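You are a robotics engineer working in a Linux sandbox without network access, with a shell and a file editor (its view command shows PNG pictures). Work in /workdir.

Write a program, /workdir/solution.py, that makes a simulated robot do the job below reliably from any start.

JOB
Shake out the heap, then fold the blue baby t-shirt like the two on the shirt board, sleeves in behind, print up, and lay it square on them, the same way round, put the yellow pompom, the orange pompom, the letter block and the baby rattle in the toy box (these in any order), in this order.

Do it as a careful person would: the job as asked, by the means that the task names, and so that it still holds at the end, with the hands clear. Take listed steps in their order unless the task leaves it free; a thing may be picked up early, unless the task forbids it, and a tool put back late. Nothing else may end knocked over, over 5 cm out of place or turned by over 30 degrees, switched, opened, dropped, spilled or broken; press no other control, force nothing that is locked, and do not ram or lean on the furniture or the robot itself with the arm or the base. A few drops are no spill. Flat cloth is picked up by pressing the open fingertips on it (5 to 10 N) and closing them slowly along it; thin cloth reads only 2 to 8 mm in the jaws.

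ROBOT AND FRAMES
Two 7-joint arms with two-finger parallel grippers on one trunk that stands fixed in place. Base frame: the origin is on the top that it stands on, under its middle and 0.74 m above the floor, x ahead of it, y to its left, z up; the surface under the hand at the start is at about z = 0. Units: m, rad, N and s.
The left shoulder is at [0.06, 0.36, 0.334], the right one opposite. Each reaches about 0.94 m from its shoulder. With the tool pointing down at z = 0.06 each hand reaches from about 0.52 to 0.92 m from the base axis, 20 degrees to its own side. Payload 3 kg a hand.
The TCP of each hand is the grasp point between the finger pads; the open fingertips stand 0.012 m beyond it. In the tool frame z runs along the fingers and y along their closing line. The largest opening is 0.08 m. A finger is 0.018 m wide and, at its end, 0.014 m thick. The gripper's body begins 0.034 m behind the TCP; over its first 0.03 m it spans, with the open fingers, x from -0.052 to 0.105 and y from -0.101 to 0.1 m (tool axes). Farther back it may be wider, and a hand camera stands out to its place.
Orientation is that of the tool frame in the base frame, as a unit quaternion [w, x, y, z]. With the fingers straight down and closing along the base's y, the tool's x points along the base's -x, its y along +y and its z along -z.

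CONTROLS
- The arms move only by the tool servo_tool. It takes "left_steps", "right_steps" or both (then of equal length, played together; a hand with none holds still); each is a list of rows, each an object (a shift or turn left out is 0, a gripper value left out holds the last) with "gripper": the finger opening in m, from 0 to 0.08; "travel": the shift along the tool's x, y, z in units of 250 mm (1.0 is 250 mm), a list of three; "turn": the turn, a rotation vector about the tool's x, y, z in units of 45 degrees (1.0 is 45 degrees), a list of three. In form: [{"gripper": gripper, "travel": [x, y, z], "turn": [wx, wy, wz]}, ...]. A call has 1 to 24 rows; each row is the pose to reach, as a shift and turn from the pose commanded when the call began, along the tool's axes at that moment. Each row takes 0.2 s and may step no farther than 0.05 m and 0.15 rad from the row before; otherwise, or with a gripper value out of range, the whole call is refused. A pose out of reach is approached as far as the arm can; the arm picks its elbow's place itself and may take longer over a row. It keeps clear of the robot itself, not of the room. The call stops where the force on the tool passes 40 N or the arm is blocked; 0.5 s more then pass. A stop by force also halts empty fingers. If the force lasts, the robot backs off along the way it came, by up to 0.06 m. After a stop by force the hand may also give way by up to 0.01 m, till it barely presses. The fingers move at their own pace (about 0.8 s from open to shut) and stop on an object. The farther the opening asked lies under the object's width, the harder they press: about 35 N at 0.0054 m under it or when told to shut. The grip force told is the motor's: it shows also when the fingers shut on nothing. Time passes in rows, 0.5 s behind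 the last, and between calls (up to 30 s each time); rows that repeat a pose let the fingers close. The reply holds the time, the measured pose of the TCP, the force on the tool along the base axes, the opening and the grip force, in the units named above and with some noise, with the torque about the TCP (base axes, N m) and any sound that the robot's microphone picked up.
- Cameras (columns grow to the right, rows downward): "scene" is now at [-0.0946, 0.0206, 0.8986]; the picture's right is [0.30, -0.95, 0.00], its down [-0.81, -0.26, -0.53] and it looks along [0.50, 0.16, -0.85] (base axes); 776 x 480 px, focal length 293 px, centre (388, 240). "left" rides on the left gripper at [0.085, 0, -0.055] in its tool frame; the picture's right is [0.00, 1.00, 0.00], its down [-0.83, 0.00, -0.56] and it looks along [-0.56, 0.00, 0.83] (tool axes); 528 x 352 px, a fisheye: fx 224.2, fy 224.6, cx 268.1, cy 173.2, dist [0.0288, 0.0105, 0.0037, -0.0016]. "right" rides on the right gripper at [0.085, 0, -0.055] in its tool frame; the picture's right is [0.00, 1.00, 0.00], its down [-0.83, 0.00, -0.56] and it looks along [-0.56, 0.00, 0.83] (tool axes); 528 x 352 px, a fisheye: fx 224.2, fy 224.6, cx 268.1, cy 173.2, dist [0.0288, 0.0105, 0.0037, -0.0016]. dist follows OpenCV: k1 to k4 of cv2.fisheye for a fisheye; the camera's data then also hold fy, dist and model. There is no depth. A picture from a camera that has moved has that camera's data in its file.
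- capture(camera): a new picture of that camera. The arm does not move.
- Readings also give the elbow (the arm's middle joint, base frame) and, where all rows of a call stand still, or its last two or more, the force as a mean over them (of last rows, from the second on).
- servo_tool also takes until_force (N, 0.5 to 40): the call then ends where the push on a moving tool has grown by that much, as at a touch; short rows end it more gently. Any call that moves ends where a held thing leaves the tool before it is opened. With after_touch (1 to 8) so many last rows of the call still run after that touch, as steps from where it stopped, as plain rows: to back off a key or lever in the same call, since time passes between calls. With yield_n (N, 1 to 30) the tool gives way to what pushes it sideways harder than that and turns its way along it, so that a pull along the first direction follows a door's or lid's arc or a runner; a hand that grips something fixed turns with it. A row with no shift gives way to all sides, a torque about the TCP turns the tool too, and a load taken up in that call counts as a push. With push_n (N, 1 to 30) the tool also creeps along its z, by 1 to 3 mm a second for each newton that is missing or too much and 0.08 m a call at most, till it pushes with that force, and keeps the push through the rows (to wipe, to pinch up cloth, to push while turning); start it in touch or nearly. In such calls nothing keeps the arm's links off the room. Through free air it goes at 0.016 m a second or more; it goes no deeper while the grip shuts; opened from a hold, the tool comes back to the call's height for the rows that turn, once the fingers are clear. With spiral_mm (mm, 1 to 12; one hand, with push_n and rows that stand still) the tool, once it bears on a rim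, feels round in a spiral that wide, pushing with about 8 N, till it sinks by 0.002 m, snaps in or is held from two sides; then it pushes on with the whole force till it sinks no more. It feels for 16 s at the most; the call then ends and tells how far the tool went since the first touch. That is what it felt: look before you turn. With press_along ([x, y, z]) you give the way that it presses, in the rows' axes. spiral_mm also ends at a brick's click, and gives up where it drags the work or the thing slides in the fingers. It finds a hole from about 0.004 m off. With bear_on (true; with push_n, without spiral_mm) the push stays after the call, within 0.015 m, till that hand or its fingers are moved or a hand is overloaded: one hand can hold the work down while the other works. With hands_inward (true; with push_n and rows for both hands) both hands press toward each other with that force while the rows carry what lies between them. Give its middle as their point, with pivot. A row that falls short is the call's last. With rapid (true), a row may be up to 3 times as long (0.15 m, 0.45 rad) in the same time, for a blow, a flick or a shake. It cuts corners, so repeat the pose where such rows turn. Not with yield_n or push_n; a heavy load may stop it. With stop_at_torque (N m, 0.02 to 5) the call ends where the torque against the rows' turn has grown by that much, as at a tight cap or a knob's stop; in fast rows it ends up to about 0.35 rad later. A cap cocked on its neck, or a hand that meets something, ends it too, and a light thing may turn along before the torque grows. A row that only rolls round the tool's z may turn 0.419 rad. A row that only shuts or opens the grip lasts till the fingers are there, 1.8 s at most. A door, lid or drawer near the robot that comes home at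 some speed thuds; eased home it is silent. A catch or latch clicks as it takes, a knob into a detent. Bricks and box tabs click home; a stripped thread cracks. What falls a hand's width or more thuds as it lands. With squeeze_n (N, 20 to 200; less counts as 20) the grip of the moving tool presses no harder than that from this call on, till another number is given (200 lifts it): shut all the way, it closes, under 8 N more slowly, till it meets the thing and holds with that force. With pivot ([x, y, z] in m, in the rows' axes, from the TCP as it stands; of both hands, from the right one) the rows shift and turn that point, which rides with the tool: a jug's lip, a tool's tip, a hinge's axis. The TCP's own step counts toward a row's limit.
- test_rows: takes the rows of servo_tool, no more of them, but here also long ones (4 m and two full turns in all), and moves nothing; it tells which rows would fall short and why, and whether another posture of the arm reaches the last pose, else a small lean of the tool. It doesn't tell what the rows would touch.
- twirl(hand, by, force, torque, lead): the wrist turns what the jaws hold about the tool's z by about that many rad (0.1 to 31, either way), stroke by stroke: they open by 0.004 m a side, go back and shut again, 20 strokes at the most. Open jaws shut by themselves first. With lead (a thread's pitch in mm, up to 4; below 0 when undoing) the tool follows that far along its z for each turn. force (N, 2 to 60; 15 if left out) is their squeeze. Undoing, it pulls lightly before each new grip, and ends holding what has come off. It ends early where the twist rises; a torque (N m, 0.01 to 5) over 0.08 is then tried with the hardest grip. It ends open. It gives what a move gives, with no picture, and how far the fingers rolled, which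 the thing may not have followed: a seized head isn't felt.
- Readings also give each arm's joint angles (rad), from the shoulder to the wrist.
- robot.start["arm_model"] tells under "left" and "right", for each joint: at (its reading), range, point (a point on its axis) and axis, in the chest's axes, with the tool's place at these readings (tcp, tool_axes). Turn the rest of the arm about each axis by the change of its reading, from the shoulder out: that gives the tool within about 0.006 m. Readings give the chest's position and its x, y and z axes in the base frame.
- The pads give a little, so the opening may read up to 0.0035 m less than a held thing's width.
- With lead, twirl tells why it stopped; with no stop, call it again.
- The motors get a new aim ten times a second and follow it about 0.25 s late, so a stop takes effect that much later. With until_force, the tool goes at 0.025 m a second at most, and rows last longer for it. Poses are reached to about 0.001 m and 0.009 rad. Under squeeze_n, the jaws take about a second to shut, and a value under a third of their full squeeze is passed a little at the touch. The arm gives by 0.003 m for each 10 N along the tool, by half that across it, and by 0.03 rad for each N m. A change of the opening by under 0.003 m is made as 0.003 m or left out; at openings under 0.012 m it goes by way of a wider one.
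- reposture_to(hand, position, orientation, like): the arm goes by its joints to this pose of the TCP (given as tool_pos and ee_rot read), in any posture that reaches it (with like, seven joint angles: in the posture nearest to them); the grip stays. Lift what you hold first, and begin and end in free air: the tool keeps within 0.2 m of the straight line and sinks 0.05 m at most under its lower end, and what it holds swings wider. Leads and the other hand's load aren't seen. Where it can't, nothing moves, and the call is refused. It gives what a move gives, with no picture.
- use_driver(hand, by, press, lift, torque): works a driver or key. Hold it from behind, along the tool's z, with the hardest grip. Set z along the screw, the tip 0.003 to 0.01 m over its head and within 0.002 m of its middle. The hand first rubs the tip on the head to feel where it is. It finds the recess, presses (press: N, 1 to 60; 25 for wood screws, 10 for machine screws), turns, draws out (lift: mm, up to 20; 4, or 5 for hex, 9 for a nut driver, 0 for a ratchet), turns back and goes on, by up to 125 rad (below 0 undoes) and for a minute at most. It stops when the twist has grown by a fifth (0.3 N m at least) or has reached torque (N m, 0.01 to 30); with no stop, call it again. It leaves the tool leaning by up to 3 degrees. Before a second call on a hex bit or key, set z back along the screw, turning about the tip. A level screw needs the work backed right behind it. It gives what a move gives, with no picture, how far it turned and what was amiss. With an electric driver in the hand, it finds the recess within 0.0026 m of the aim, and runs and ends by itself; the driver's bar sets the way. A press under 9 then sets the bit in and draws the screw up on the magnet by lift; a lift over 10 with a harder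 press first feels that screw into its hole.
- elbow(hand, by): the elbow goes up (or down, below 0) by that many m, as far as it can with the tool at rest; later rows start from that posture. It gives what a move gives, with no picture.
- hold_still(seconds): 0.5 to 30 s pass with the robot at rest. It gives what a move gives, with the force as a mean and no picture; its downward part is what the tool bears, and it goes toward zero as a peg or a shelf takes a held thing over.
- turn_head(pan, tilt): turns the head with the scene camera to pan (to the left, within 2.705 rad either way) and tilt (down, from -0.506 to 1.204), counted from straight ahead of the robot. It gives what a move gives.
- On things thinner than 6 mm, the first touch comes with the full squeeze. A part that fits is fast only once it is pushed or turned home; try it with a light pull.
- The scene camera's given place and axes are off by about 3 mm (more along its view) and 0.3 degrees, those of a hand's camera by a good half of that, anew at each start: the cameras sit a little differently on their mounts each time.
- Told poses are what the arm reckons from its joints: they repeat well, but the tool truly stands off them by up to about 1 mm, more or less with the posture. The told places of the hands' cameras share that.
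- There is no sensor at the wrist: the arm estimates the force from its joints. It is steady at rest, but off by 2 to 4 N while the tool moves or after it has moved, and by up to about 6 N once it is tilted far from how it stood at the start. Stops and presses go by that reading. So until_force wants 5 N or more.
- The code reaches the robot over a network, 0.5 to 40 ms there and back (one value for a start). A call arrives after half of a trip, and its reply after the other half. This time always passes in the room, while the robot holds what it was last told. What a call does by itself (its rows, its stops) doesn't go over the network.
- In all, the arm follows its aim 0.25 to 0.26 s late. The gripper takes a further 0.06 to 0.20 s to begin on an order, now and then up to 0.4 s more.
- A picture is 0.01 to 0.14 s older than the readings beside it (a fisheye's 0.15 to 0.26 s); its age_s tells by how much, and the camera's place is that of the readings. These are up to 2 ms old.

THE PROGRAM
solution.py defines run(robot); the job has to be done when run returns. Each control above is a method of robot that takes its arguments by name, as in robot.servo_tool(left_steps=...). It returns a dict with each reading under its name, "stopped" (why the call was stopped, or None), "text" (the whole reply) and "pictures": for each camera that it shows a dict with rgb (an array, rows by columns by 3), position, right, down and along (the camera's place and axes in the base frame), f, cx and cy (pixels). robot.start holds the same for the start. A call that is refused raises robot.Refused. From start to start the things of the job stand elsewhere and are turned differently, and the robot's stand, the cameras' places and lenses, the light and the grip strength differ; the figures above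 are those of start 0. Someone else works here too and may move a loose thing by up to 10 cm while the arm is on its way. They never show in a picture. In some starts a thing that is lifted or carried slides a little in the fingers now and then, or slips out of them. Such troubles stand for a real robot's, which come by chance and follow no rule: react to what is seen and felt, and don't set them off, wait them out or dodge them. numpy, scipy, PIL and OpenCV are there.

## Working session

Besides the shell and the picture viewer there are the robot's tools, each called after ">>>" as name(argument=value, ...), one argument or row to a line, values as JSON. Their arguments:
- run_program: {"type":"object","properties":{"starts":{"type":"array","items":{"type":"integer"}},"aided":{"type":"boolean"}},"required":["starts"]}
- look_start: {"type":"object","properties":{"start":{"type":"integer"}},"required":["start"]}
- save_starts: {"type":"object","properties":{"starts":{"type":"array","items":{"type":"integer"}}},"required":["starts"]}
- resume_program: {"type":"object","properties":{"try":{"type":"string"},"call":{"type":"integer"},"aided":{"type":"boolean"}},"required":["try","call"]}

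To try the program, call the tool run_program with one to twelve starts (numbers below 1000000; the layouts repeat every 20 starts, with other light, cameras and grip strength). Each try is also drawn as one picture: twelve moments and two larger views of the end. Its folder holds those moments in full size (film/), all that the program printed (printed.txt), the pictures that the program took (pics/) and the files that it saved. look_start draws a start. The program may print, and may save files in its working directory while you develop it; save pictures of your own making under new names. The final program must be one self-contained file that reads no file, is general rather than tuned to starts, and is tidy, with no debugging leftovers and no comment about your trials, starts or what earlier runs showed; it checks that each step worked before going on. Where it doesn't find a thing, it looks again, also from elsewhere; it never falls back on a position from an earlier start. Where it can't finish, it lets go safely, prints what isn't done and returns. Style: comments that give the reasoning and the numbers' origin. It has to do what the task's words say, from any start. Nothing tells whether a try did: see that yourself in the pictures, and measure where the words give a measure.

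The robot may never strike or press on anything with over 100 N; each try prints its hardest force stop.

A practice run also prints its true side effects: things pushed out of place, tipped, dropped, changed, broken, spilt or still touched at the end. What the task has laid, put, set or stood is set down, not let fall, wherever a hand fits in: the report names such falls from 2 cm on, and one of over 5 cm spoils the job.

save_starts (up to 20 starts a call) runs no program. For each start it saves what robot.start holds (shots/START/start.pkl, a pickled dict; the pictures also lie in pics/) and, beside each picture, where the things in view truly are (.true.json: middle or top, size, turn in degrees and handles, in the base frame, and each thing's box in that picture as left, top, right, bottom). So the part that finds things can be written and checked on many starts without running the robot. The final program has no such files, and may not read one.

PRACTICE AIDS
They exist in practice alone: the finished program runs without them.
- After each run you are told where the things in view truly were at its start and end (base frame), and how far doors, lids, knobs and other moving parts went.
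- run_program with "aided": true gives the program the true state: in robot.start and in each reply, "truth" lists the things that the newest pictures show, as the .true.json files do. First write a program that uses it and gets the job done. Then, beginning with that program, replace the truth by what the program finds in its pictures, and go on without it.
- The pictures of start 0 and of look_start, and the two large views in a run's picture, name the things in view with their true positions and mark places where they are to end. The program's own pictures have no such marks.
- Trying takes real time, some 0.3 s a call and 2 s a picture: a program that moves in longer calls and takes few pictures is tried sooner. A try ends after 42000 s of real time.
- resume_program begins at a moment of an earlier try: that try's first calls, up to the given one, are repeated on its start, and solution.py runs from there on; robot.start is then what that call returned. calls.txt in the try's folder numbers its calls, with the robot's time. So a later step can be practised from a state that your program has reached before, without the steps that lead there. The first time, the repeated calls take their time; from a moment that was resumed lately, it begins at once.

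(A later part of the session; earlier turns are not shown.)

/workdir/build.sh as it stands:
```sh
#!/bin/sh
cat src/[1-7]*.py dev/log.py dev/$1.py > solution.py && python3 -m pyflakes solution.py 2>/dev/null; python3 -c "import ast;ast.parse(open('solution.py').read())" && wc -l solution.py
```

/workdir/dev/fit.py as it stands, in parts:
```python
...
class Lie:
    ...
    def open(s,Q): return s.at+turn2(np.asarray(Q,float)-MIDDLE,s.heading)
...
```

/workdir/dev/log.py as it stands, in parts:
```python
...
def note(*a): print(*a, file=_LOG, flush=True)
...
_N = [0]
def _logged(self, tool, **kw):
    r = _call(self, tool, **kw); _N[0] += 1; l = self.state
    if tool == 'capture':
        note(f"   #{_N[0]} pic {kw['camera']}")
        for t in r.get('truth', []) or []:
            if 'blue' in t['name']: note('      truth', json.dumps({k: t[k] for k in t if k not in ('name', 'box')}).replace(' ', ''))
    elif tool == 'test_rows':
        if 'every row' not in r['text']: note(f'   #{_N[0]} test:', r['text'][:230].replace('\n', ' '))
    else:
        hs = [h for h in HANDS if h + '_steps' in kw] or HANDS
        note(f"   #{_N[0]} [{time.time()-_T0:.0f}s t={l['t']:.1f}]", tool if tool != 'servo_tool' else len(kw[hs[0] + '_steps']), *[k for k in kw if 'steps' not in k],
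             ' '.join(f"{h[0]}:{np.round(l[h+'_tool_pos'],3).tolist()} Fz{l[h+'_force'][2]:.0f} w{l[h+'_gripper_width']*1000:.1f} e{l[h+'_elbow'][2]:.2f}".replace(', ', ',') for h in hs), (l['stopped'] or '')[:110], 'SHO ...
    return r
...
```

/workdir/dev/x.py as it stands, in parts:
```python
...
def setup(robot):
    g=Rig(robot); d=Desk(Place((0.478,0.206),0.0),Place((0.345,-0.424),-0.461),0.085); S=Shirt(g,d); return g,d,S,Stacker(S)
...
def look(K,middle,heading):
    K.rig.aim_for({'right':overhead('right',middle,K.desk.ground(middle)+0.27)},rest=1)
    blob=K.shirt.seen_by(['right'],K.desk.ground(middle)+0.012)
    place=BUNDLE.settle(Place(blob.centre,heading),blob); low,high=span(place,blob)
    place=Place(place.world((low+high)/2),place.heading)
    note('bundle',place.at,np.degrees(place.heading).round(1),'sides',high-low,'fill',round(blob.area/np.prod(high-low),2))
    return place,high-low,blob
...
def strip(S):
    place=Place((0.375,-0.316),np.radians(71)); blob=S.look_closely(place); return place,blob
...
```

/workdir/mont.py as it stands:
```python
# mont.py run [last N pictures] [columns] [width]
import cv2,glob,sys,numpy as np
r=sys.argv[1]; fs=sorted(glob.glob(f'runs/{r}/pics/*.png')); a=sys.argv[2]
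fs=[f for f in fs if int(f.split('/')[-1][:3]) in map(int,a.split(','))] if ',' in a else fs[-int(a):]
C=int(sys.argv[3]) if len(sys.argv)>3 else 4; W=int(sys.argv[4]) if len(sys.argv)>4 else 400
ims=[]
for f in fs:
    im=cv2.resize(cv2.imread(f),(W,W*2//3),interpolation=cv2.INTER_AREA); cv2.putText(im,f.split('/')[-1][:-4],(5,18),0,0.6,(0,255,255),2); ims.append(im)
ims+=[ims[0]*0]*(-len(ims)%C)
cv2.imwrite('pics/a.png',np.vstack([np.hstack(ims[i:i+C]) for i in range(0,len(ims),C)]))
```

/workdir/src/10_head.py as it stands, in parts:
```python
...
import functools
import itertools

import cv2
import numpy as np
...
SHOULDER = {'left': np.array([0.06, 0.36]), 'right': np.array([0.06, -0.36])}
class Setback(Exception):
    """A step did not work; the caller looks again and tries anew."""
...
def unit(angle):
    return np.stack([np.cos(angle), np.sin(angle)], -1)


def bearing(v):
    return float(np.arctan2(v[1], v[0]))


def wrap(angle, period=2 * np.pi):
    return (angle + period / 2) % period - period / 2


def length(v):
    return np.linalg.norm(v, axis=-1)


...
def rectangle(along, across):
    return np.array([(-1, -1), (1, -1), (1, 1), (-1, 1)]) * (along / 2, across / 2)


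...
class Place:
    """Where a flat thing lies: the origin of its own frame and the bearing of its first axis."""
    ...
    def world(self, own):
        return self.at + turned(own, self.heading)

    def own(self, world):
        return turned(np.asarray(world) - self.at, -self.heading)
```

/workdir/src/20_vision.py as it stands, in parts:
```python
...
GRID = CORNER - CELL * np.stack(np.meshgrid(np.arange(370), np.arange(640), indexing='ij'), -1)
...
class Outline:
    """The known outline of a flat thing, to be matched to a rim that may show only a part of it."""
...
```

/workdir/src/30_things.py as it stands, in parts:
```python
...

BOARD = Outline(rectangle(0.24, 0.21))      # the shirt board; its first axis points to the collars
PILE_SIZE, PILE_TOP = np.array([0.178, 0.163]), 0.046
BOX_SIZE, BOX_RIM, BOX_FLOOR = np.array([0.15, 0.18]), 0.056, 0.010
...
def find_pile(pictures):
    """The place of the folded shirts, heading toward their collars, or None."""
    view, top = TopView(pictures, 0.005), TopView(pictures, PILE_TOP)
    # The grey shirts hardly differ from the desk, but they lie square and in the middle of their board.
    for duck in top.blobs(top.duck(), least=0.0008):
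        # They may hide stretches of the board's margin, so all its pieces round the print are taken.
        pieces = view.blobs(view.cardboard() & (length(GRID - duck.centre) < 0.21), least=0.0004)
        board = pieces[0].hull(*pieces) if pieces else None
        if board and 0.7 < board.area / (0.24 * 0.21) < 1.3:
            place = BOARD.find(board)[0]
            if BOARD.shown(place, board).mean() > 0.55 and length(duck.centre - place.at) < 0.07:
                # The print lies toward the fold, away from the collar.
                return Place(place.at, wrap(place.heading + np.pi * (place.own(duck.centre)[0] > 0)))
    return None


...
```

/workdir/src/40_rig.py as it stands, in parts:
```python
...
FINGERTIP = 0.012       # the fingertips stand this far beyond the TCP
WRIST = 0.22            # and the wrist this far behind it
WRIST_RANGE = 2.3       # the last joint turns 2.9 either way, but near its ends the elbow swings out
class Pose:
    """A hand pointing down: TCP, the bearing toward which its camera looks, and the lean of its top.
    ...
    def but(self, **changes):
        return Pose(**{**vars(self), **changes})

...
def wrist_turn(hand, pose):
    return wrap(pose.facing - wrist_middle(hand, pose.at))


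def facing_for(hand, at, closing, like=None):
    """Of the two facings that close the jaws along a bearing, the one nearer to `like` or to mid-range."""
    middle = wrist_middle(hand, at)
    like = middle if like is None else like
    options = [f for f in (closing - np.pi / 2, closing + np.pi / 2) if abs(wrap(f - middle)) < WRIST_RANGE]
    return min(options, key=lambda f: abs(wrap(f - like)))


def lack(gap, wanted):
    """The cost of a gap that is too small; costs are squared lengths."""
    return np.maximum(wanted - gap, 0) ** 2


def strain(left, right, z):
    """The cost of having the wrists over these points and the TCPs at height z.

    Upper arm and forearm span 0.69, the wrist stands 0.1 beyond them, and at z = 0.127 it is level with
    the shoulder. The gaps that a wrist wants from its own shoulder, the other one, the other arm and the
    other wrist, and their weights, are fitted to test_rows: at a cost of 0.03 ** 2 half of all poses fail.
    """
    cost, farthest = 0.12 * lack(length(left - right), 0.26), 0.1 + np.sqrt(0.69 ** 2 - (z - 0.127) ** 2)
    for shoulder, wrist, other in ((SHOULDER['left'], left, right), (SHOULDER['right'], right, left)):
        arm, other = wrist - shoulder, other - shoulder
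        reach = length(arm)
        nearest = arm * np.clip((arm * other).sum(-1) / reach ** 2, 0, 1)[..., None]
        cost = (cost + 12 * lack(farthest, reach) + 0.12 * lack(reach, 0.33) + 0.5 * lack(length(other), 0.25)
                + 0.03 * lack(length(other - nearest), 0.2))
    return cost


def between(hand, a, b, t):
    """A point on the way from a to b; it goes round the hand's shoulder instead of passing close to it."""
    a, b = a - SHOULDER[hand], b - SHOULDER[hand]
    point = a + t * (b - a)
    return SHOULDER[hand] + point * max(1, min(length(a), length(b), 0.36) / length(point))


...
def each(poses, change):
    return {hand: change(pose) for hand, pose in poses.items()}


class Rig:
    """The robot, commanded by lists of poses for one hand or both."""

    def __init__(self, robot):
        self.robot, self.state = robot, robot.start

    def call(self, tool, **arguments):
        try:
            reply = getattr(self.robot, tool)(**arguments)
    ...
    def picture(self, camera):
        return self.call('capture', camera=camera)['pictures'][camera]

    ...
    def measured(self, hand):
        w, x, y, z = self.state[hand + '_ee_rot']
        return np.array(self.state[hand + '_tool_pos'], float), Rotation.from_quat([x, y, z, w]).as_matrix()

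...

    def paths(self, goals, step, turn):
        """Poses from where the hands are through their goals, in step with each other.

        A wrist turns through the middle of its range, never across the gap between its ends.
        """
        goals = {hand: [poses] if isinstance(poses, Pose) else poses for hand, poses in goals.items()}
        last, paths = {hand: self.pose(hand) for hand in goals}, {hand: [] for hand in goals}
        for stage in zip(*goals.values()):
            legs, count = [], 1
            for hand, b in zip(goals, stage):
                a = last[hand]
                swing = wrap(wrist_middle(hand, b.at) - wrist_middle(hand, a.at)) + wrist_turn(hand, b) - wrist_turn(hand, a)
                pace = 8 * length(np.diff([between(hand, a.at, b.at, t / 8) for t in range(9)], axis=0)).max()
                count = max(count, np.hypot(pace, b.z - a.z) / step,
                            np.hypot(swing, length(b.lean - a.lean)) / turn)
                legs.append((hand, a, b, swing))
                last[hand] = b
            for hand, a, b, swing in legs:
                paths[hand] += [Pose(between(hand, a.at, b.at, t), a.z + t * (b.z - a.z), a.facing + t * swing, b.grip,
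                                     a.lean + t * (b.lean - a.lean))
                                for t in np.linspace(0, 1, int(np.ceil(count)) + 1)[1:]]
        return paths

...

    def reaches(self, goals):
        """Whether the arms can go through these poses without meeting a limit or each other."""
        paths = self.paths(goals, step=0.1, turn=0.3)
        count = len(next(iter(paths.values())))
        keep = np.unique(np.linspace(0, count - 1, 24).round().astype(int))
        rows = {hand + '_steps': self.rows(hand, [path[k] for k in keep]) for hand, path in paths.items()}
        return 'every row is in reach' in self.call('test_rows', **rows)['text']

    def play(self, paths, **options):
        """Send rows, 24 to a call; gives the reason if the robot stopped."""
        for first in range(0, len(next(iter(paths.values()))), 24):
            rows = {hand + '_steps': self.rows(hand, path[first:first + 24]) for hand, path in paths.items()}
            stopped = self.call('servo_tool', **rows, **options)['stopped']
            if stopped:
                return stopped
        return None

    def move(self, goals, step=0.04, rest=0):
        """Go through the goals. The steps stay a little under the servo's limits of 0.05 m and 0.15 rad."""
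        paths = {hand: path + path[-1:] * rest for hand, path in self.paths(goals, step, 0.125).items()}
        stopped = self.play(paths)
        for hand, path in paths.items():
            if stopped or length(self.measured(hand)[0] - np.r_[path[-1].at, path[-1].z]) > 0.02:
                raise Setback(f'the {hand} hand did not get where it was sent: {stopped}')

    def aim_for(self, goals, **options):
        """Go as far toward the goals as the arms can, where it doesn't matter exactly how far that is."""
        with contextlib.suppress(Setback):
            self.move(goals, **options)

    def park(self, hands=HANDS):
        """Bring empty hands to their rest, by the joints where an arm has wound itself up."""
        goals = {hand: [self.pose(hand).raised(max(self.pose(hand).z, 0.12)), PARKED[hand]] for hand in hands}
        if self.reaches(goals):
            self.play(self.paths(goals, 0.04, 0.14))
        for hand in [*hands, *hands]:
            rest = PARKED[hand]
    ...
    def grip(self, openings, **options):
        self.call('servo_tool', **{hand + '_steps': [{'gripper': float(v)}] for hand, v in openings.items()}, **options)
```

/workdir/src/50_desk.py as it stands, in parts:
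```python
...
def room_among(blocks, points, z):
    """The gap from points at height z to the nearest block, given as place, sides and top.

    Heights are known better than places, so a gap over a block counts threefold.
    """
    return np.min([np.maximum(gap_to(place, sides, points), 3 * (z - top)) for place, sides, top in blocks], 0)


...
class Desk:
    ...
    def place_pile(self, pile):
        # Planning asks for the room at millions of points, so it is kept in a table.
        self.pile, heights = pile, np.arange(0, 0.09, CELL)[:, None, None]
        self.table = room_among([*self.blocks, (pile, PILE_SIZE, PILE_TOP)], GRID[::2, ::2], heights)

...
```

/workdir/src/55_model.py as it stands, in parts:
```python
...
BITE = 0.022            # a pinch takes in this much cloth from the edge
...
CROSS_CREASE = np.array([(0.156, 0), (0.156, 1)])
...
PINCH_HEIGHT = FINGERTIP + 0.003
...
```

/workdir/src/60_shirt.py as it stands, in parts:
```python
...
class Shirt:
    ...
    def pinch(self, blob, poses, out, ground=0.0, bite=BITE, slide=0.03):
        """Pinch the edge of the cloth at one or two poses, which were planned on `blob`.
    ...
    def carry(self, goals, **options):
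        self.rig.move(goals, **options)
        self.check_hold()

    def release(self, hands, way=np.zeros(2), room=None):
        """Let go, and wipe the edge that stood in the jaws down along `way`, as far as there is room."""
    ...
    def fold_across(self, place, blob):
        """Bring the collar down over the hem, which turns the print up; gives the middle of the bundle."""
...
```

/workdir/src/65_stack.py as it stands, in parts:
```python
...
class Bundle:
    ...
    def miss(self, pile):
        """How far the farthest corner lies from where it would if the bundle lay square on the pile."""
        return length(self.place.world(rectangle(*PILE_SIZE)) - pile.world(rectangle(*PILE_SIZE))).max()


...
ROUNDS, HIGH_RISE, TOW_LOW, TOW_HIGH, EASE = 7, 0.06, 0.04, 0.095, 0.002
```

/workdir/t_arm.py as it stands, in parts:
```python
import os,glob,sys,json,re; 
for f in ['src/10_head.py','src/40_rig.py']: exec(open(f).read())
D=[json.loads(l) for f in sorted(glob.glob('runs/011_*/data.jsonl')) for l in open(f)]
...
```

View /workdir/pics/a.png

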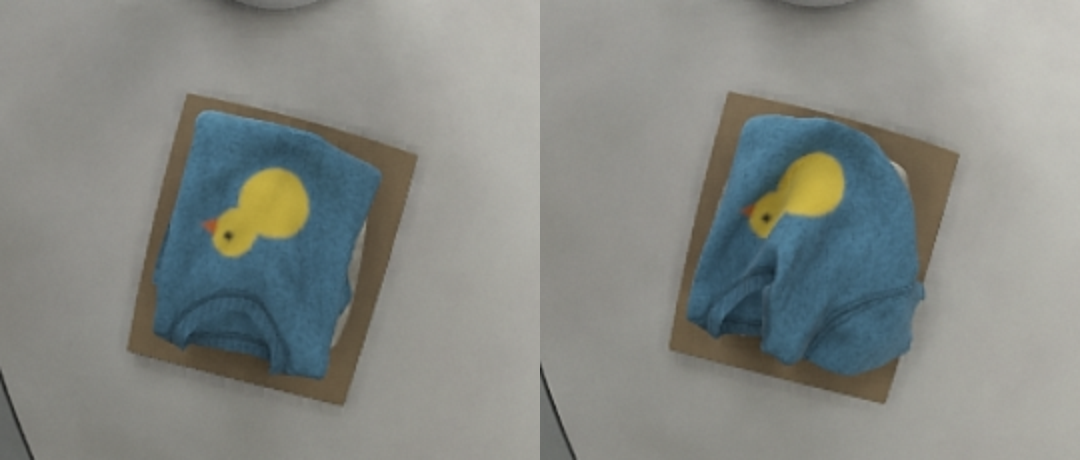

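```bash
cd /workdir; cp -r src bak/src_024; python3 - <<'EOF'
s=open('src/40_rig.py').read()
a=s.index("def strain("); b=s.index("def between(")
s=s[:a]+'''def strain(left, right, z):
    """The cost of having the wrists over these points and the TCPs at height z.

    Upper arm and forearm span 0.69, the wrist stands 0.1 beyond them, and at z = 0.127 it is level with
    the shoulder. The gaps that a wrist wants from both shoulders, the trunk, the other arm and the other
    wrist, and their weights, are fitted to test_rows: at a cost of 0.03 ** 2 half of all poses fail.
    """
    cost, farthest = 0.03 * lack(length(left - right), 0.22), 0.1 + np.sqrt(0.69 ** 2 - (z - 0.127) ** 2)
    for shoulder, wrist, other in ((SHOULDER['left'], left, right), (SHOULDER['right'], right, left)):
        arm, other = wrist - shoulder, other - shoulder
        reach = length(arm)
        nearest = arm * np.clip((arm * other).sum(-1) / reach ** 2, 0, 1)[..., None]
        cost = (cost + 6 * lack(farthest, reach) + 0.17 * lack(reach, 0.31) + 0.17 * lack(length(other), 0.26)
                + 0.08 * lack(length(wrist), 0.23) + 0.03 * lack(length(other - nearest), 0.16))
    return cost


'''+s[b:]
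a=s.index("    def reaches("); b=s.index("    def play(")
s=s[:a]+'''    def reaches(self, goals):
        """Whether the arms can come to rest in these poses, one after the other.

        Near each other they need more than one row to make way, so each pose is asked twice and the second
        answer counts. Four rows lead up to the first pose, so that the wrists turn the right way round.
        """
        lead, rows = self.paths(each(goals, lambda poses: poses[0]), step=0.05, turn=0.2), {}
        for hand, poses in goals.items():
            poses = poses[:2] + thinned(poses[2:], 8)
            rows[hand + '_steps'] = self.rows(hand, thinned(lead[hand], 4) + [pose for pose in poses for _ in range(2)])
        last = len(rows[hand + '_steps'])
        short = ','.join(re.findall(r'fall short: row ([\\d, ]+)', self.call('test_rows', **rows)['text']))
        return not set(map(int, re.findall(r'\\d+', short))) & set(range(last, last - 2 * len(poses), -2))

'''+s[b:]
a=s.index("    def move("); b=s.index("    def aim_for(")
s=s[:a]+'''    def move(self, goals, step=0.04, rest=0):
        """Go through the goals. The steps stay a little under the servo's limits of 0.05 m and 0.15 rad.

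        An arm that has to make way for the other falls behind and ends the call; the rest then goes slower.
        """
        paths, delays = self.paths(goals, step, 0.125), 0
        while count := len(next(iter(paths.values()))):
            part = each(paths, lambda path: (path + path[-1:] * rest)[:24])
            stopped = self.play(part)
            misses = np.max([[self.miss(hand, pose) for pose in path] for hand, path in part.items()], 0)
            if not stopped and misses[-1] < (0.006 if delays < 2 else 0.02):
                paths = each(paths, lambda path: path[24:])
            elif delays == 4 or 'force' in (stopped or ''):
                raise Setback(f'the hands did not get where they were sent: {stopped}')
            else:
                delays += 1
                paths = self.paths(each(paths, lambda path: path[min(misses.argmin() + 1, count - 1):]), 0.018, 0.07)

'''+s[b:]
s=s.replace('''    def paths(self, goals, step, turn):''','''    def miss(self, hand, pose):
        """How far a hand is from a pose; a turn counts by how far it moves the ends of the gripper's body."""
        tcp, axes = self.measured(hand)
        return max(length(tcp - np.r_[pose.at, pose.z]), 0.1 * Rotation.from_matrix(axes.T @ pose.axes()).magnitude())

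    def paths(self, goals, step, turn):''')
s=s.replace('''class Rig:''','''def thinned(poses, count):
    """At most so many of the poses, evenly picked and with the last one."""
    return [poses[round(k)] for k in np.linspace(len(poses) - 1, 0, min(count, len(poses)))[::-1]]


class Rig:''')
open('src/40_rig.py','w').write(s)
s=open('src/10_head.py').read().replace("import itertools\n","import itertools\nimport re\n"); open('src/10_head.py','w').write(s)
s=open('src/50_desk.py').read()
s=s.replace("room_among([*self.blocks, (pile, PILE_SIZE, PILE_TOP)], GRID[::2, ::2], heights)","room_among([*self.blocks, (pile, BOARD_SIZE, BOARD_TOP), (pile, PILE_SIZE, PILE_TOP)], GRID[::2, ::2], heights)")
open('src/50_desk.py','w').write(s)
s=open('src/30_things.py').read()
s=s.replace("BOARD = Outline(rectangle(0.24, 0.21))      # the shirt board; its first axis points to the collars\n","# The shirt board's first axis points to the collars.\nBOARD_SIZE, BOARD_TOP = np.array([0.24, 0.21]), 0.006\nBOARD = Outline(rectangle(*BOARD_SIZE))\n").replace("board.area / (0.24 * 0.21)","board.area / BOARD_SIZE.prod()")
open('src/30_things.py','w').write(s)
s=open('dev/log.py').read()
s=s.replace("""        if 'every row' not in r['text']: note(f'   #{_N[0]} test:', r['text'][:230].replace('\\n', ' '))""","""        if 'every row' not in r['text']: note(f'   #{_N[0]} test:', r['text'][:230].replace('\\n', ' '))""")
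open('dev/log.py','w').write(s)
EOF
grep -n 'reaches(' src/*.py | cut -c1-140
cat > dev/x1.py <<'EOF'
def hang(K,place,sides,blob,aim,ground,bite,turn):
    S,g=K.shirt,K.rig
    out,way=place.heading,unit(aim.heading); grip=(sides[0]/2-0.012-bite,0); drop=grip[0]+sides[0]/2
    fold,end=aim.world((-sides[0]/2,0)),aim.world(grip); outward=unit(bearing(fold-SHOULDER['right'])); lean=np.clip((0.3-length(fold-SHOULDER['right']))/WRIST,0,0.6)
    touch,low=ground+FINGERTIP+drop+0.005,ground+FINGERTIP+0.015
    for side in (0,1):
        at=place.world(grip); pose=Pose(at,PINCH_HEIGHT+0.004,facing_for('right',at,out)+np.pi*side)
        f=pose.facing+aim.heading-out; over=Pose(fold,touch+0.03,f,0,lean*outward)
        if all(abs(wrist_turn('right',p))<WRIST_RANGE for p in (pose,over)): break
    pose=S.pinch(blob,{'right':pose},out,bite=bite,slide=0)[0]['right']
    up=pose.but(at=pose.at-0.7*drop*unit(out),z=over.z)
    S.carry({'right':[pose.but(z=pose.z+0.03,at=pose.at-0.01*unit(out)),up,over]},step=0.03,rest=turn); g.picture('right'); g.picture('scene')
    S.carry({'right':[over.but(z=touch),over.but(at=over.at+0.55*(end-over.at),z=low+0.6*(touch-low),lean=0.6*lean*outward),Pose(end,low,f,0,0.2*lean*outward)]},step=0.02)
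    S.release(['right'],way,lambda p,z:np.ones(p.shape[:-1]))
    place,sides,blob=look(K,aim.at,aim.heading)
    note('laid',aim.own(place.at),np.degrees(wrap(place.heading-aim.heading)).round(1)); return place,sides,blob
def run(robot):
  global HIGH_RISE
  try:
    g,d,S,K=setup(robot); HIGH_RISE=0.09; CROSS_CREASE[:,0]=0.167
    place,blob=strip(S); middle=S.fold_across(place,blob); g.park(['left'])
    b=look(K,middle,place.heading+np.pi)
    b=hang(K,*b,Place((0.45,-0.15),np.radians(300)),0,0.04,5)
    b=hang(K,*b,Place((0.45,-0.12),np.radians(350)),0,0.04,5)
    b=hang(K,*b,d.pile,PILE_TOP,0.04,0)
  except Exception as e: note('FAILED',traceback.format_exc()[-600:])
EOF
cat dev/x_common.py dev/x1.py > dev/x.py; ./build.sh x
```

```text
src/40_rig.py:167:    def reaches(self, goals):
src/40_rig.py:216:        if self.reaches(goals):
src/60_shirt.py:74:        return all(hand_room(self.desk.room, pose) > -0.003 for pose in poses) and self.rig.reaches(goals)
src/70_toys.py:80:            if self.rig.reaches({'right': [pose.raised(height), pose]}):
1722 solution.py
```

>>> resume_program(
  try="016_start16",
  call=133,
  aided=true,
)

```text
start 16: the program ran to its end; ended at 266 s after 54 calls; force stops 0; side effects: none; picture: runs/025_start16/film.png
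truly, at the start (base frame, m): blue baby t-shirt middle [0.446, -0.035, 0.03], its own corners (two of the hem, then the upper outer ends) [[0.431, -0.007, 0.001], [0.494, 0.018, 0.002], [0.523, -0.001, 0.001], [0.384, -0.088, 0.002]], the middle of its top edge [0.482, -0.023, 0.034], 22% lying open; pompom middle [0.254, 0.255, 0.028], turned -90.0 degrees; toy box top [0.479, 0.205, 0.01], turned -90.0 degrees; pompom middle [0.254, 0.16, 0.028], turned -90.0 degrees; letter block middle [0.334, 0.256, 0.024], turned -36.0 degrees; baby rattle middle [0.344, 0.163, 0.021], turned -96.0 degrees; toy box middle [0.479, 0.205, 0.031], turned -90.0 degrees; toy board middle [0.389, 0.205, 0.003], turned -90.0 degrees; light switch rocker middle [0.785, 0.45, 0.453], turned to 7.0 degrees (shut -7.0, open 7.0); sewing tub middle [0.679, 0.23, 0.035], turned -90.0 degrees
truly, at the end (base frame, m): blue baby t-shirt middle [0.409, -0.098, 0.021], its own corners (two of the hem, then the upper outer ends) [[0.509, -0.125, 0.013], [0.474, -0.123, 0.004], [0.378, -0.071, 0.025], [0.42, -0.062, 0.008]], the middle of its top edge [0.476, -0.068, 0.002], 21% lying open; pompom middle [0.254, 0.255, 0.028], turned -90.0 degrees; toy box top [0.479, 0.205, 0.01], turned -90.0 degrees; pompom middle [0.254, 0.16, 0.028], turned -90.0 degrees; letter block middle [0.334, 0.256, 0.024], turned -36.0 degrees; baby rattle middle [0.344, 0.163, 0.021], turned -96.0 degrees; toy box middle [0.479, 0.205, 0.031], turned -90.0 degrees; toy board middle [0.389, 0.205, 0.003], turned -90.0 degrees; folded baby t-shirt middle [0.343, -0.432, 0.036], turned -116.0 degrees; folded baby t-shirt middle [0.347, -0.436, 0.016], turned -118.0 degrees; shirt board middle [0.348, -0.43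, 0.003], turned -117.0 degrees; sewing tub middle [0.679, 0.23, 0.035], turned -90.0 degrees; light switch rocker middle [0.785, 0.45, 0.453], turned to 7.0 degrees (shut -7.0, open 7.0)
truly, parts that move: light switch rocker turns from -7 (shut) to 7 (open) degrees: 7 at the start, 7 to 7 on the way, 7 at the end
```

```bash
cd /workdir; grep -av '#' runs/025_start16/log.txt | grep -av truth | cut -c1-300; grep -a ' w[0-9]\.' runs/025_start16/log.txt | cut -c1-150 | tail -8; python3 mont.py 025_start16 12 4 400
```

```text
strip -0.004496322687799659 0.33148458953516463 -0.07114594080745168 0.06288553025022042
fold leans [-0.24, -0.34]
bundle [ 0.398 -0.253] 248.5 sides [0.161 0.142] fill 0.97
bundle [ 0.427 -0.185] 281.7 sides [0.169 0.207] fill 0.67
laid [ 0.019 -0.037] -18.3
bundle [ 0.426 -0.101] 357.9 sides [0.163 0.167] fill 0.55
laid [-0.027  0.015] 7.9
FAILED ft.heading))
  File "solution.py", line 453, in each
    return {hand: change(pose) for hand, pose in poses.items()}
                  ~~~~~~^^^^^^
  File "solution.py", line 1008, in <lambda>
    poses = each(poses, lambda pose: pose.but(at=edge_near(on_cloth, corrected(pose.at), out, bite, slide),
                                                 ~~~~~~~~~^^^^^^^^^^^^^^^^^^^^^^^^^^^^^^^^^^^^^^^^^^^^^^^^
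  File "solution.py", line 929, in edge_near
    raise Setback('the edge of the shirt is no longer where it was seen')
<run_path>.Setback: the edge of the shirt is no longer where it was seen

   #29 [333s t=227.0] 7 push_n r:[0.386,-0.281,0.02] Fz4 w6.5 e0.60  
   #30 [349s t=227.7] 1 r:[0.386,-0.281,0.021] Fz2 w6.2 e0.60  
   #31 [414s t=232.3] 20 r:[0.409,-0.08,0.156] Fz-1 w4.2 e0.65  
   #34 [454s t=234.9] 10 r:[0.464,-0.174,0.027] Fz3 w4.2 e0.57  
   #43 [570s t=248.0] 7 push_n r:[0.436,-0.228,0.02] Fz8 w6.0 e0.59  
   #44 [584s t=248.7] 1 r:[0.436,-0.227,0.021] Fz4 w4.4 e0.59  
   #45 [666s t=253.6] 22 r:[0.367,-0.105,0.163] Fz-1 w3.9 e0.65  
   #48 [717s t=256.4] 11 r:[0.483,-0.127,0.028] Fz3 w3.9 e0.57  
```

View /workdir/pics/a.png

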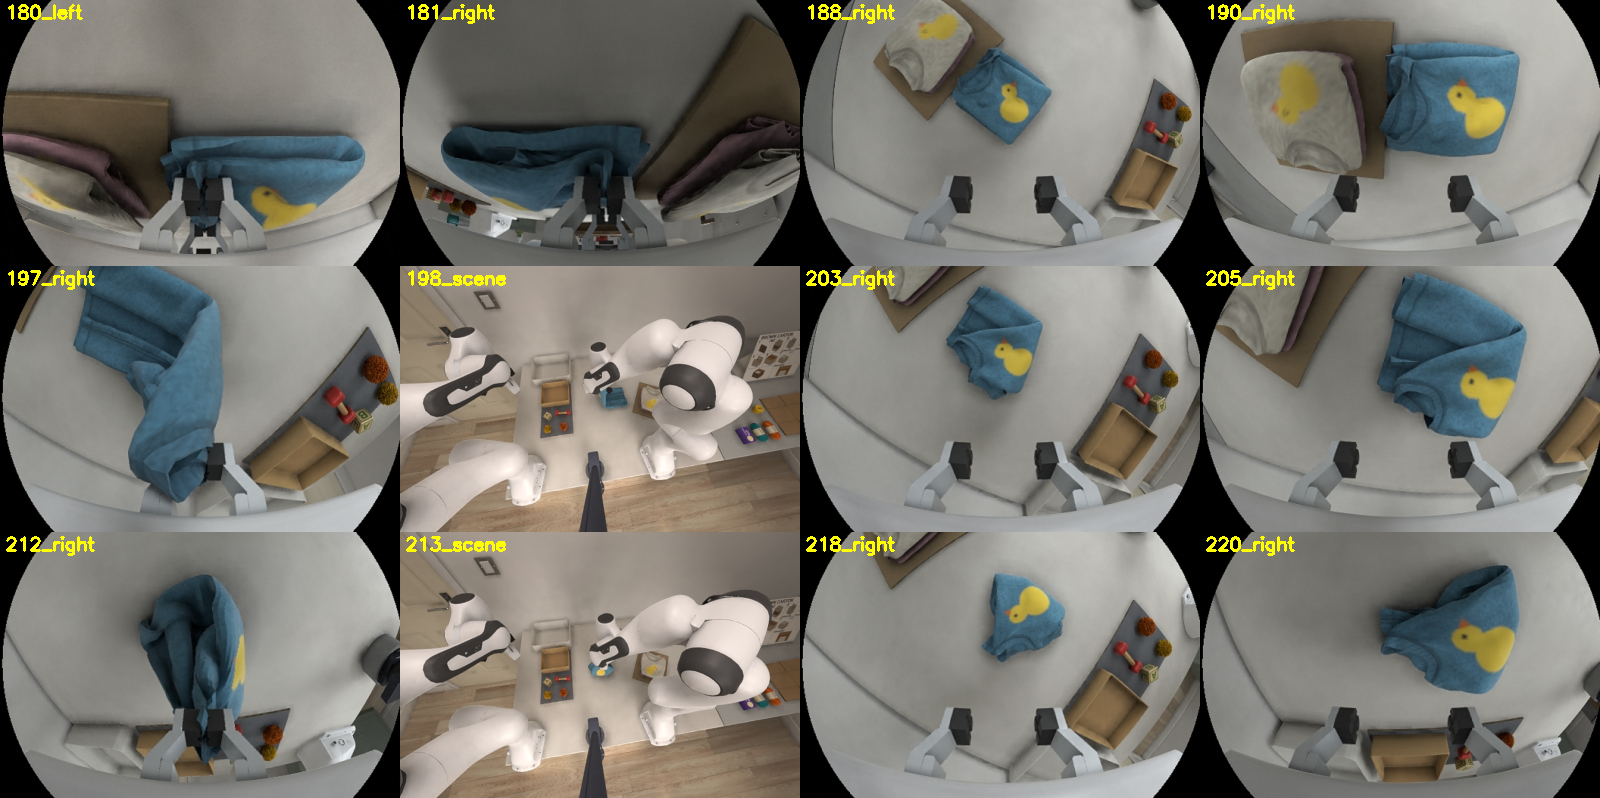

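```bash
cd /workdir; grep -n capture runs/025_start16/calls.txt | tail -12 | cut -c1-80; python3 - <<'EOF'
s=open('dev/x1.py').read()
s=s.replace("facing_for('right',at,out)+np.pi*side)","facing_for('right',at,out)+np.pi*side,lean=0.14*unit(out))")
s=s.replace("up=pose.but(at=pose.at-0.7*drop*unit(out),z=over.z)","up=pose.but(at=pose.at-0.7*drop*unit(out),z=over.z,lean=(0,0)); g.picture('right')")
a=s.index("    place,blob=strip(S)"); b=s.index("  except")
s=s[:a]+'''    place,sides,blob=look(K,np.array([0.398,-0.253]),np.radians(248.5))
    out=place.heading+np.pi; at=place.world((BITE-sides[0]/2,0))
    pose=S.pinch(blob,{'right':Pose(at,PINCH_HEIGHT,facing_for('right',at,out))},out,slide=0)[0]['right']
    S.carry({'right':[pose.but(z=0.03),pose.but(z=0.03,at=pose.at+0.1*unit(out))]},step=0.025); S.release(['right'],unit(out))
    b=look(K,place.at+0.1*unit(out),place.heading)
    b=hang(K,*b,Place((0.45,-0.15),np.radians(300)),0,0.03,5)
    b=hang(K,*b,Place((0.45,-0.12),np.radians(350)),0,0.03,5)
'''+s[b:]
open('dev/x1.py','w').write(s)
EOF
cat dev/x_common.py dev/x1.py > dev/x.py; ./build.sh x
```

```text
150:150 207.6 s capture
151:151 207.7 s capture
157:157 219.1 s capture
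159:159 221.3 s capture
165:165 232.3 s capture
166:166 232.3 s capture
171:171 239.4 s capture
173:173 241.9 s capture
179:179 253.7 s capture
180:180 253.7 s capture
185:185 263.1 s capture
187:187 265.6 s capture
1724 solution.py
```

```bash
cd /workdir; ls; ls src dev runs | head -100; wc -l src/*.py solution.py; cat dev/x_common.py dev/x1.py
```

```text
bak
build.sh
common.py
dev
lg.py
mock.py
mont.py
ov.py
pics
runs
sh2.py
sheet.py
shots
solution.py
src
start0
t_arm.py
t_fit.py
t_hold.py
t_p.py
t_plan.py
t_side.py
t_things.py
dev:
base.py
e1.py
e10.py
e11.py
e12.py
e13.py
e2.py
e3.py
e4.py
e5.py
e6.py
e7.py
e8.py
e9.py
fit.py
kin.py
log.py
piles.py
t_13.py
t_brk.py
t_cap.py
t_cap2.py
t_cap3.py
t_chk.py
t_d2.py
t_data.py
t_fit2.py
t_flat.py
t_land.py
t_post.py
t_sw.py
t_tow.py
vis0.py
x.py
x1.py
x_common.py

runs:
002_start0
003_start10
003_start11
003_start12
003_start14
003_start17
003_start18
003_start2
003_start3
003_start5
003_start7
003_start8
003_start9
004_start0
005_start0
005_start17
005_start2
005_start3
005_start7
005_start8
006_start2
007_start3
008_start0
008_start1
009_start11
009_start12
009_start16
009_start2
009_start7
009_start8
010_start0
010_start12
010_start13
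010_start3
010_start8
010_start9
011_start0
011_start1
011_start2
011_start3
011_start4
011_start5
012_start0
012_start12
012_start13
012_start3
012_start8
012_start9
013_start0
014_start0
014_start12
014_start13
014_start3
014_start8
014_start9
015_start0
015_start3
015_start8
015_start9
016_start0
016_start16
    89 src/10_head.py
   177 src/20_vision.py
    95 src/30_things.py
   232 src/40_rig.py
    81 src/50_desk.py
   238 src/55_model.py
   346 src/60_shirt.py
   136 src/65_stack.py
   204 src/70_toys.py
  1724 solution.py
  3322 total
import traceback
def setup(robot):
    g=Rig(robot); d=Desk(Place((0.478,0.206),0.0),Place((0.345,-0.424),-0.461),0.085); S=Shirt(g,d); return g,d,S,Stacker(S)
def one_hand_cross(S,place,blob,collar_over,T=0.168,rise=0.07,hand='right'):
    global HIGH_RISE
    HIGH_RISE=rise
    hem,collar=span(place,blob)[:,0]; low,high=span(place,blob,0.1,0.3)[:,1]; note('strip',hem,collar,low,high)
    if collar_over: out,at,cr=place.heading,collar-0.04,collar-T-0.005
    else: out,at,cr=place.heading+np.pi,hem+BITE,collar-T-0.018
    at=place.world((at,(low+high)/2)); crease=place.world([(cr,0),(cr,1)])
    for f,lean in itertools.product((facing_for(hand,at,out),facing_for(hand,at,out)+np.pi),(0,-0.2,0.2,-0.4)):
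        poses={hand:Pose(at,PINCH_HEIGHT,f,lean=lean*unit(f))}
        if abs(wrist_turn(hand,poses[hand]))<WRIST_RANGE and S.can({hand:descent(poses[hand],out)+arcs(poses,crease,4)[hand]}): break
    else: raise Setback('no cross')
    poses,corrected=S.pinch(blob,poses,out,bite=0.028 if collar_over else BITE,slide=0)
    A=arcs(poses,corrected(crease),3)[hand]
    S.carry({hand:A[:4]},step=0.03); S.rig.picture(hand); S.carry({hand:A[4:]},step=0.03); S.rig.picture(hand)
    S.release([hand],-unit(out))
    return place.world(((hem+0.075) if collar_over else collar-0.085,0))
def look(K,middle,heading):
    K.rig.aim_for({'right':overhead('right',middle,K.desk.ground(middle)+0.27)},rest=1)
    blob=K.shirt.seen_by(['right'],K.desk.ground(middle)+0.012)
    place=BUNDLE.settle(Place(blob.centre,heading),blob); low,high=span(place,blob)
    place=Place(place.world((low+high)/2),place.heading)
    note('bundle',place.at,np.degrees(place.heading).round(1),'sides',high-low,'fill',round(blob.area/np.prod(high-low),2))
    return place,high-low,blob
def hang_over(K,place,sides,blob,flip,bite=0.035,tilt=0.1,drag=0.01):
    S,g,aim=K.shirt,K.rig,K.desk.pile
    out,way=place.heading,unit(aim.heading); grip=(sides[0]/2-0.012-bite,0); drop=grip[0]+sides[0]/2
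    fold,end=aim.world((-sides[0]/2+0.01-drag,0)),aim.world(grip); outward=unit(bearing(fold-SHOULDER['right']))
    touch,low=PILE_TOP+FINGERTIP+drop+0.005,PILE_TOP+FINGERTIP+0.015
    def paths(pose,lean):
        f=pose.facing+aim.heading-out+np.pi*flip
        over=Pose(fold+0.03*lean*outward,touch+0.03,f,0,lean*outward)
        lifting=[pose.but(z=pose.z+0.03,at=pose.at-0.01*unit(out)),pose.but(at=pose.at-0.7*drop*unit(out),z=over.z,lean=(0,0)),over]
        laying=[over.but(z=touch),over.but(at=over.at+0.55*(end-over.at),z=low+0.6*(touch-low),lean=0.6*lean*outward),Pose(end,low,f,0,0.2*lean*outward)]
        return lifting,laying
    at=place.world(grip)
    for lean,side in itertools.product((0,0.15,0.3,0.4,0.5,0.6,0.7),(0,1)):
        pose=Pose(at,PINCH_HEIGHT+0.004,facing_for('right',at,out)+np.pi*side,lean=tilt*unit(out))
        li,la=paths(pose,lean)
        if all(abs(wrist_turn('right',p))<WRIST_RANGE for p in (pose,*la)) and g.reaches({'right':descent(pose,out)+li+la}): break
    else: raise Setback('no way')
    note('lean',lean,'room',hand_room(K.desk.room,astride(pose,out,bite+0.018)))
    pose=S.pinch(blob,{'right':pose},out,bite=bite,slide=0)[0]['right']
    li,la=paths(pose,lean)
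    g.picture('right')
    S.carry({'right':li[:2]},step=0.03,rest=2); g.picture('right'); g.picture('left')
    S.carry({'right':li[2:]},step=0.03,rest=3); g.picture('right')
    S.carry({'right':la},step=0.02); g.picture('right')
    S.release(['right'],way,lambda p,z:np.ones(p.shape[:-1]))
    place,sides,blob=look(K,aim.at,aim.heading)
    note('on pile',aim.own(place.at),np.degrees(wrap(place.heading-aim.heading)).round(1))
def strip(S):
    place=Place((0.375,-0.316),np.radians(71)); blob=S.look_closely(place); return place,blob
def watch(g): g.aim_for({'left':Pose((0.42,0.16),0.16,-np.pi/2,0.08,(0,0.55))})
def finish_tow(robot,profile,straight=0.0):
    g,d,S,K=setup(robot); S.holding={'right'}
    class B: place=Place((0.394,-0.272),np.radians(248.1)); sides=np.array([0.173,0.144])
    poses=[r for r in K.routes(B,d.pile) if r[2:]==(0.12,0.06)][0][1]
    k=int(np.argmin([length(p.at-g.pose('right').at) for p in poses])); poses=poses[k+1:]
    pts=np.array([p.at for p in poses]); to_go=np.r_[np.cumsum(length(np.diff(pts[::-1],axis=0)))[::-1],0]
    for p,t in zip(poses,to_go):
        p.z=float(np.interp(t,*zip(*profile))); own=d.pile.own(p.at)
        if t<0.2: p.at=d.pile.world(own*(1,1-straight))
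    note([(d.pile.own(p.at).round(3).tolist(),round(p.z,3)) for p in poses])
    cuts=[0]+[int(np.argmax(to_go<t)) for t in (0.17,0.1,0.05)]+[len(poses)]
    for a,b in zip(cuts,cuts[1:]):
        if b>a: S.carry({'right':poses[a:b]},step=0.025); g.picture('right')
    S.release(['right'],-unit(d.pile.heading),lambda p,z:np.ones(p.shape[:-1]))
    place,sides,blob=look(K,d.pile.at,d.pile.heading)
    note('on pile',d.pile.own(place.at),np.degrees(wrap(place.heading-d.pile.heading)).round(1))
def hang(K,place,sides,blob,aim,ground,bite,turn):
    S,g=K.shirt,K.rig
    out,way=place.heading,unit(aim.heading); grip=(sides[0]/2-0.012-bite,0); drop=grip[0]+sides[0]/2
    fold,end=aim.world((-sides[0]/2,0)),aim.world(grip); outward=unit(bearing(fold-SHOULDER['right'])); lean=np.clip((0.3-length(fold-SHOULDER['right']))/WRIST,0,0.6)
    touch,low=ground+FINGERTIP+drop+0.005,ground+FINGERTIP+0.015
    for side in (0,1):
        at=place.world(grip); pose=Pose(at,PINCH_HEIGHT+0.004,facing_for('right',at,out)+np.pi*side,lean=0.14*unit(out))
        f=pose.facing+aim.heading-out; over=Pose(fold,touch+0.03,f,0,lean*outward)
        if all(abs(wrist_turn('right',p))<WRIST_RANGE for p in (pose,over)): break
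    pose=S.pinch(blob,{'right':pose},out,bite=bite,slide=0)[0]['right']
    up=pose.but(at=pose.at-0.7*drop*unit(out),z=over.z,lean=(0,0)); g.picture('right')
    S.carry({'right':[pose.but(z=pose.z+0.03,at=pose.at-0.01*unit(out)),up,over]},step=0.03,rest=turn); g.picture('right'); g.picture('scene')
    S.carry({'right':[over.but(z=touch),over.but(at=over.at+0.55*(end-over.at),z=low+0.6*(touch-low),lean=0.6*lean*outward),Pose(end,low,f,0,0.2*lean*outward)]},step=0.02)
    S.release(['right'],way,lambda p,z:np.ones(p.shape[:-1]))
    place,sides,blob=look(K,aim.at,aim.heading)
    note('laid',aim.own(place.at),np.degrees(wrap(place.heading-aim.heading)).round(1)); return place,sides,blob
def run(robot):
  global HIGH_RISE
  try:
    g,d,S,K=setup(robot); HIGH_RISE=0.09; CROSS_CREASE[:,0]=0.167
    place,sides,blob=look(K,np.array([0.398,-0.253]),np.radians(248.5))
    out=place.heading+np.pi; at=place.world((BITE-sides[0]/2,0))
    pose=S.pinch(blob,{'right':Pose(at,PINCH_HEIGHT,facing_for('right',at,out))},out,slide=0)[0]['right']
    S.carry({'right':[pose.but(z=0.03),pose.but(z=0.03,at=pose.at+0.1*unit(out))]},step=0.025); S.release(['right'],unit(out))
    b=look(K,place.at+0.1*unit(out),place.heading)
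    b=hang(K,*b,Place((0.45,-0.15),np.radians(300)),0,0.03,5)
    b=hang(K,*b,Place((0.45,-0.12),np.radians(350)),0,0.03,5)
  except Exception as e: note('FAILED',traceback.format_exc()[-600:])
```

>>> resume_program(
  try="025_start16",
  call=157,
  aided=true,
)

```text
start 16: the program ran to its end; ended at 279 s after 43 calls; force stops 0; side effects: none; picture: runs/026_start16/film.png
truly, at the start (base frame, m): blue baby t-shirt middle [0.446, -0.035, 0.03], its own corners (two of the hem, then the upper outer ends) [[0.431, -0.007, 0.001], [0.494, 0.018, 0.002], [0.523, -0.001, 0.001], [0.384, -0.088, 0.002]], the middle of its top edge [0.482, -0.023, 0.034], 22% lying open; pompom middle [0.254, 0.255, 0.028], turned -90.0 degrees; toy box top [0.479, 0.205, 0.01], turned -90.0 degrees; pompom middle [0.254, 0.16, 0.028], turned -90.0 degrees; letter block middle [0.334, 0.256, 0.024], turned -36.0 degrees; baby rattle middle [0.344, 0.163, 0.021], turned -96.0 degrees; toy box middle [0.479, 0.205, 0.031], turned -90.0 degrees; toy board middle [0.389, 0.205, 0.003], turned -90.0 degrees; light switch rocker middle [0.785, 0.45, 0.453], turned to 7.0 degrees (shut -7.0, open 7.0); sewing tub middle [0.679, 0.23, 0.035], turned -90.0 degrees
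truly, at the end (base frame, m): blue baby t-shirt middle [0.454, -0.121, 0.015], its own corners (two of the hem, then the upper outer ends) [[0.52, -0.087, 0.019], [0.536, -0.153, 0.014], [0.448, -0.122, 0.007], [0.449, -0.062, 0.005]], the middle of its top edge [0.539, -0.128, 0.025], 26% lying open; pompom middle [0.254, 0.255, 0.028], turned -90.0 degrees; toy box top [0.479, 0.205, 0.01], turned -90.0 degrees; pompom middle [0.254, 0.16, 0.028], turned -90.0 degrees; letter block middle [0.334, 0.256, 0.024], turned -36.0 degrees; baby rattle middle [0.344, 0.163, 0.021], turned -96.0 degrees; toy board middle [0.389, 0.205, 0.003], turned -90.0 degrees; toy box middle [0.479, 0.205, 0.031], turned -90.0 degrees; sewing tub middle [0.679, 0.23, 0.035], turned -90.0 degrees; folded baby t-shirt middle [0.343, -0.431, 0.036], turned -117.0 degrees; light switch rocker middle [0.785, 0.45, 0.453], turned to 7.0 degrees (shut -7.0, open 7.0); folded baby t-shirt middle [0.347, -0.436, 0.016], turned -118.0 degrees
truly, parts that move: light switch rocker turns from -7 (shut) to 7 (open) degrees: 7 at the start, 7 to 7 on the way, 7 at the end
```

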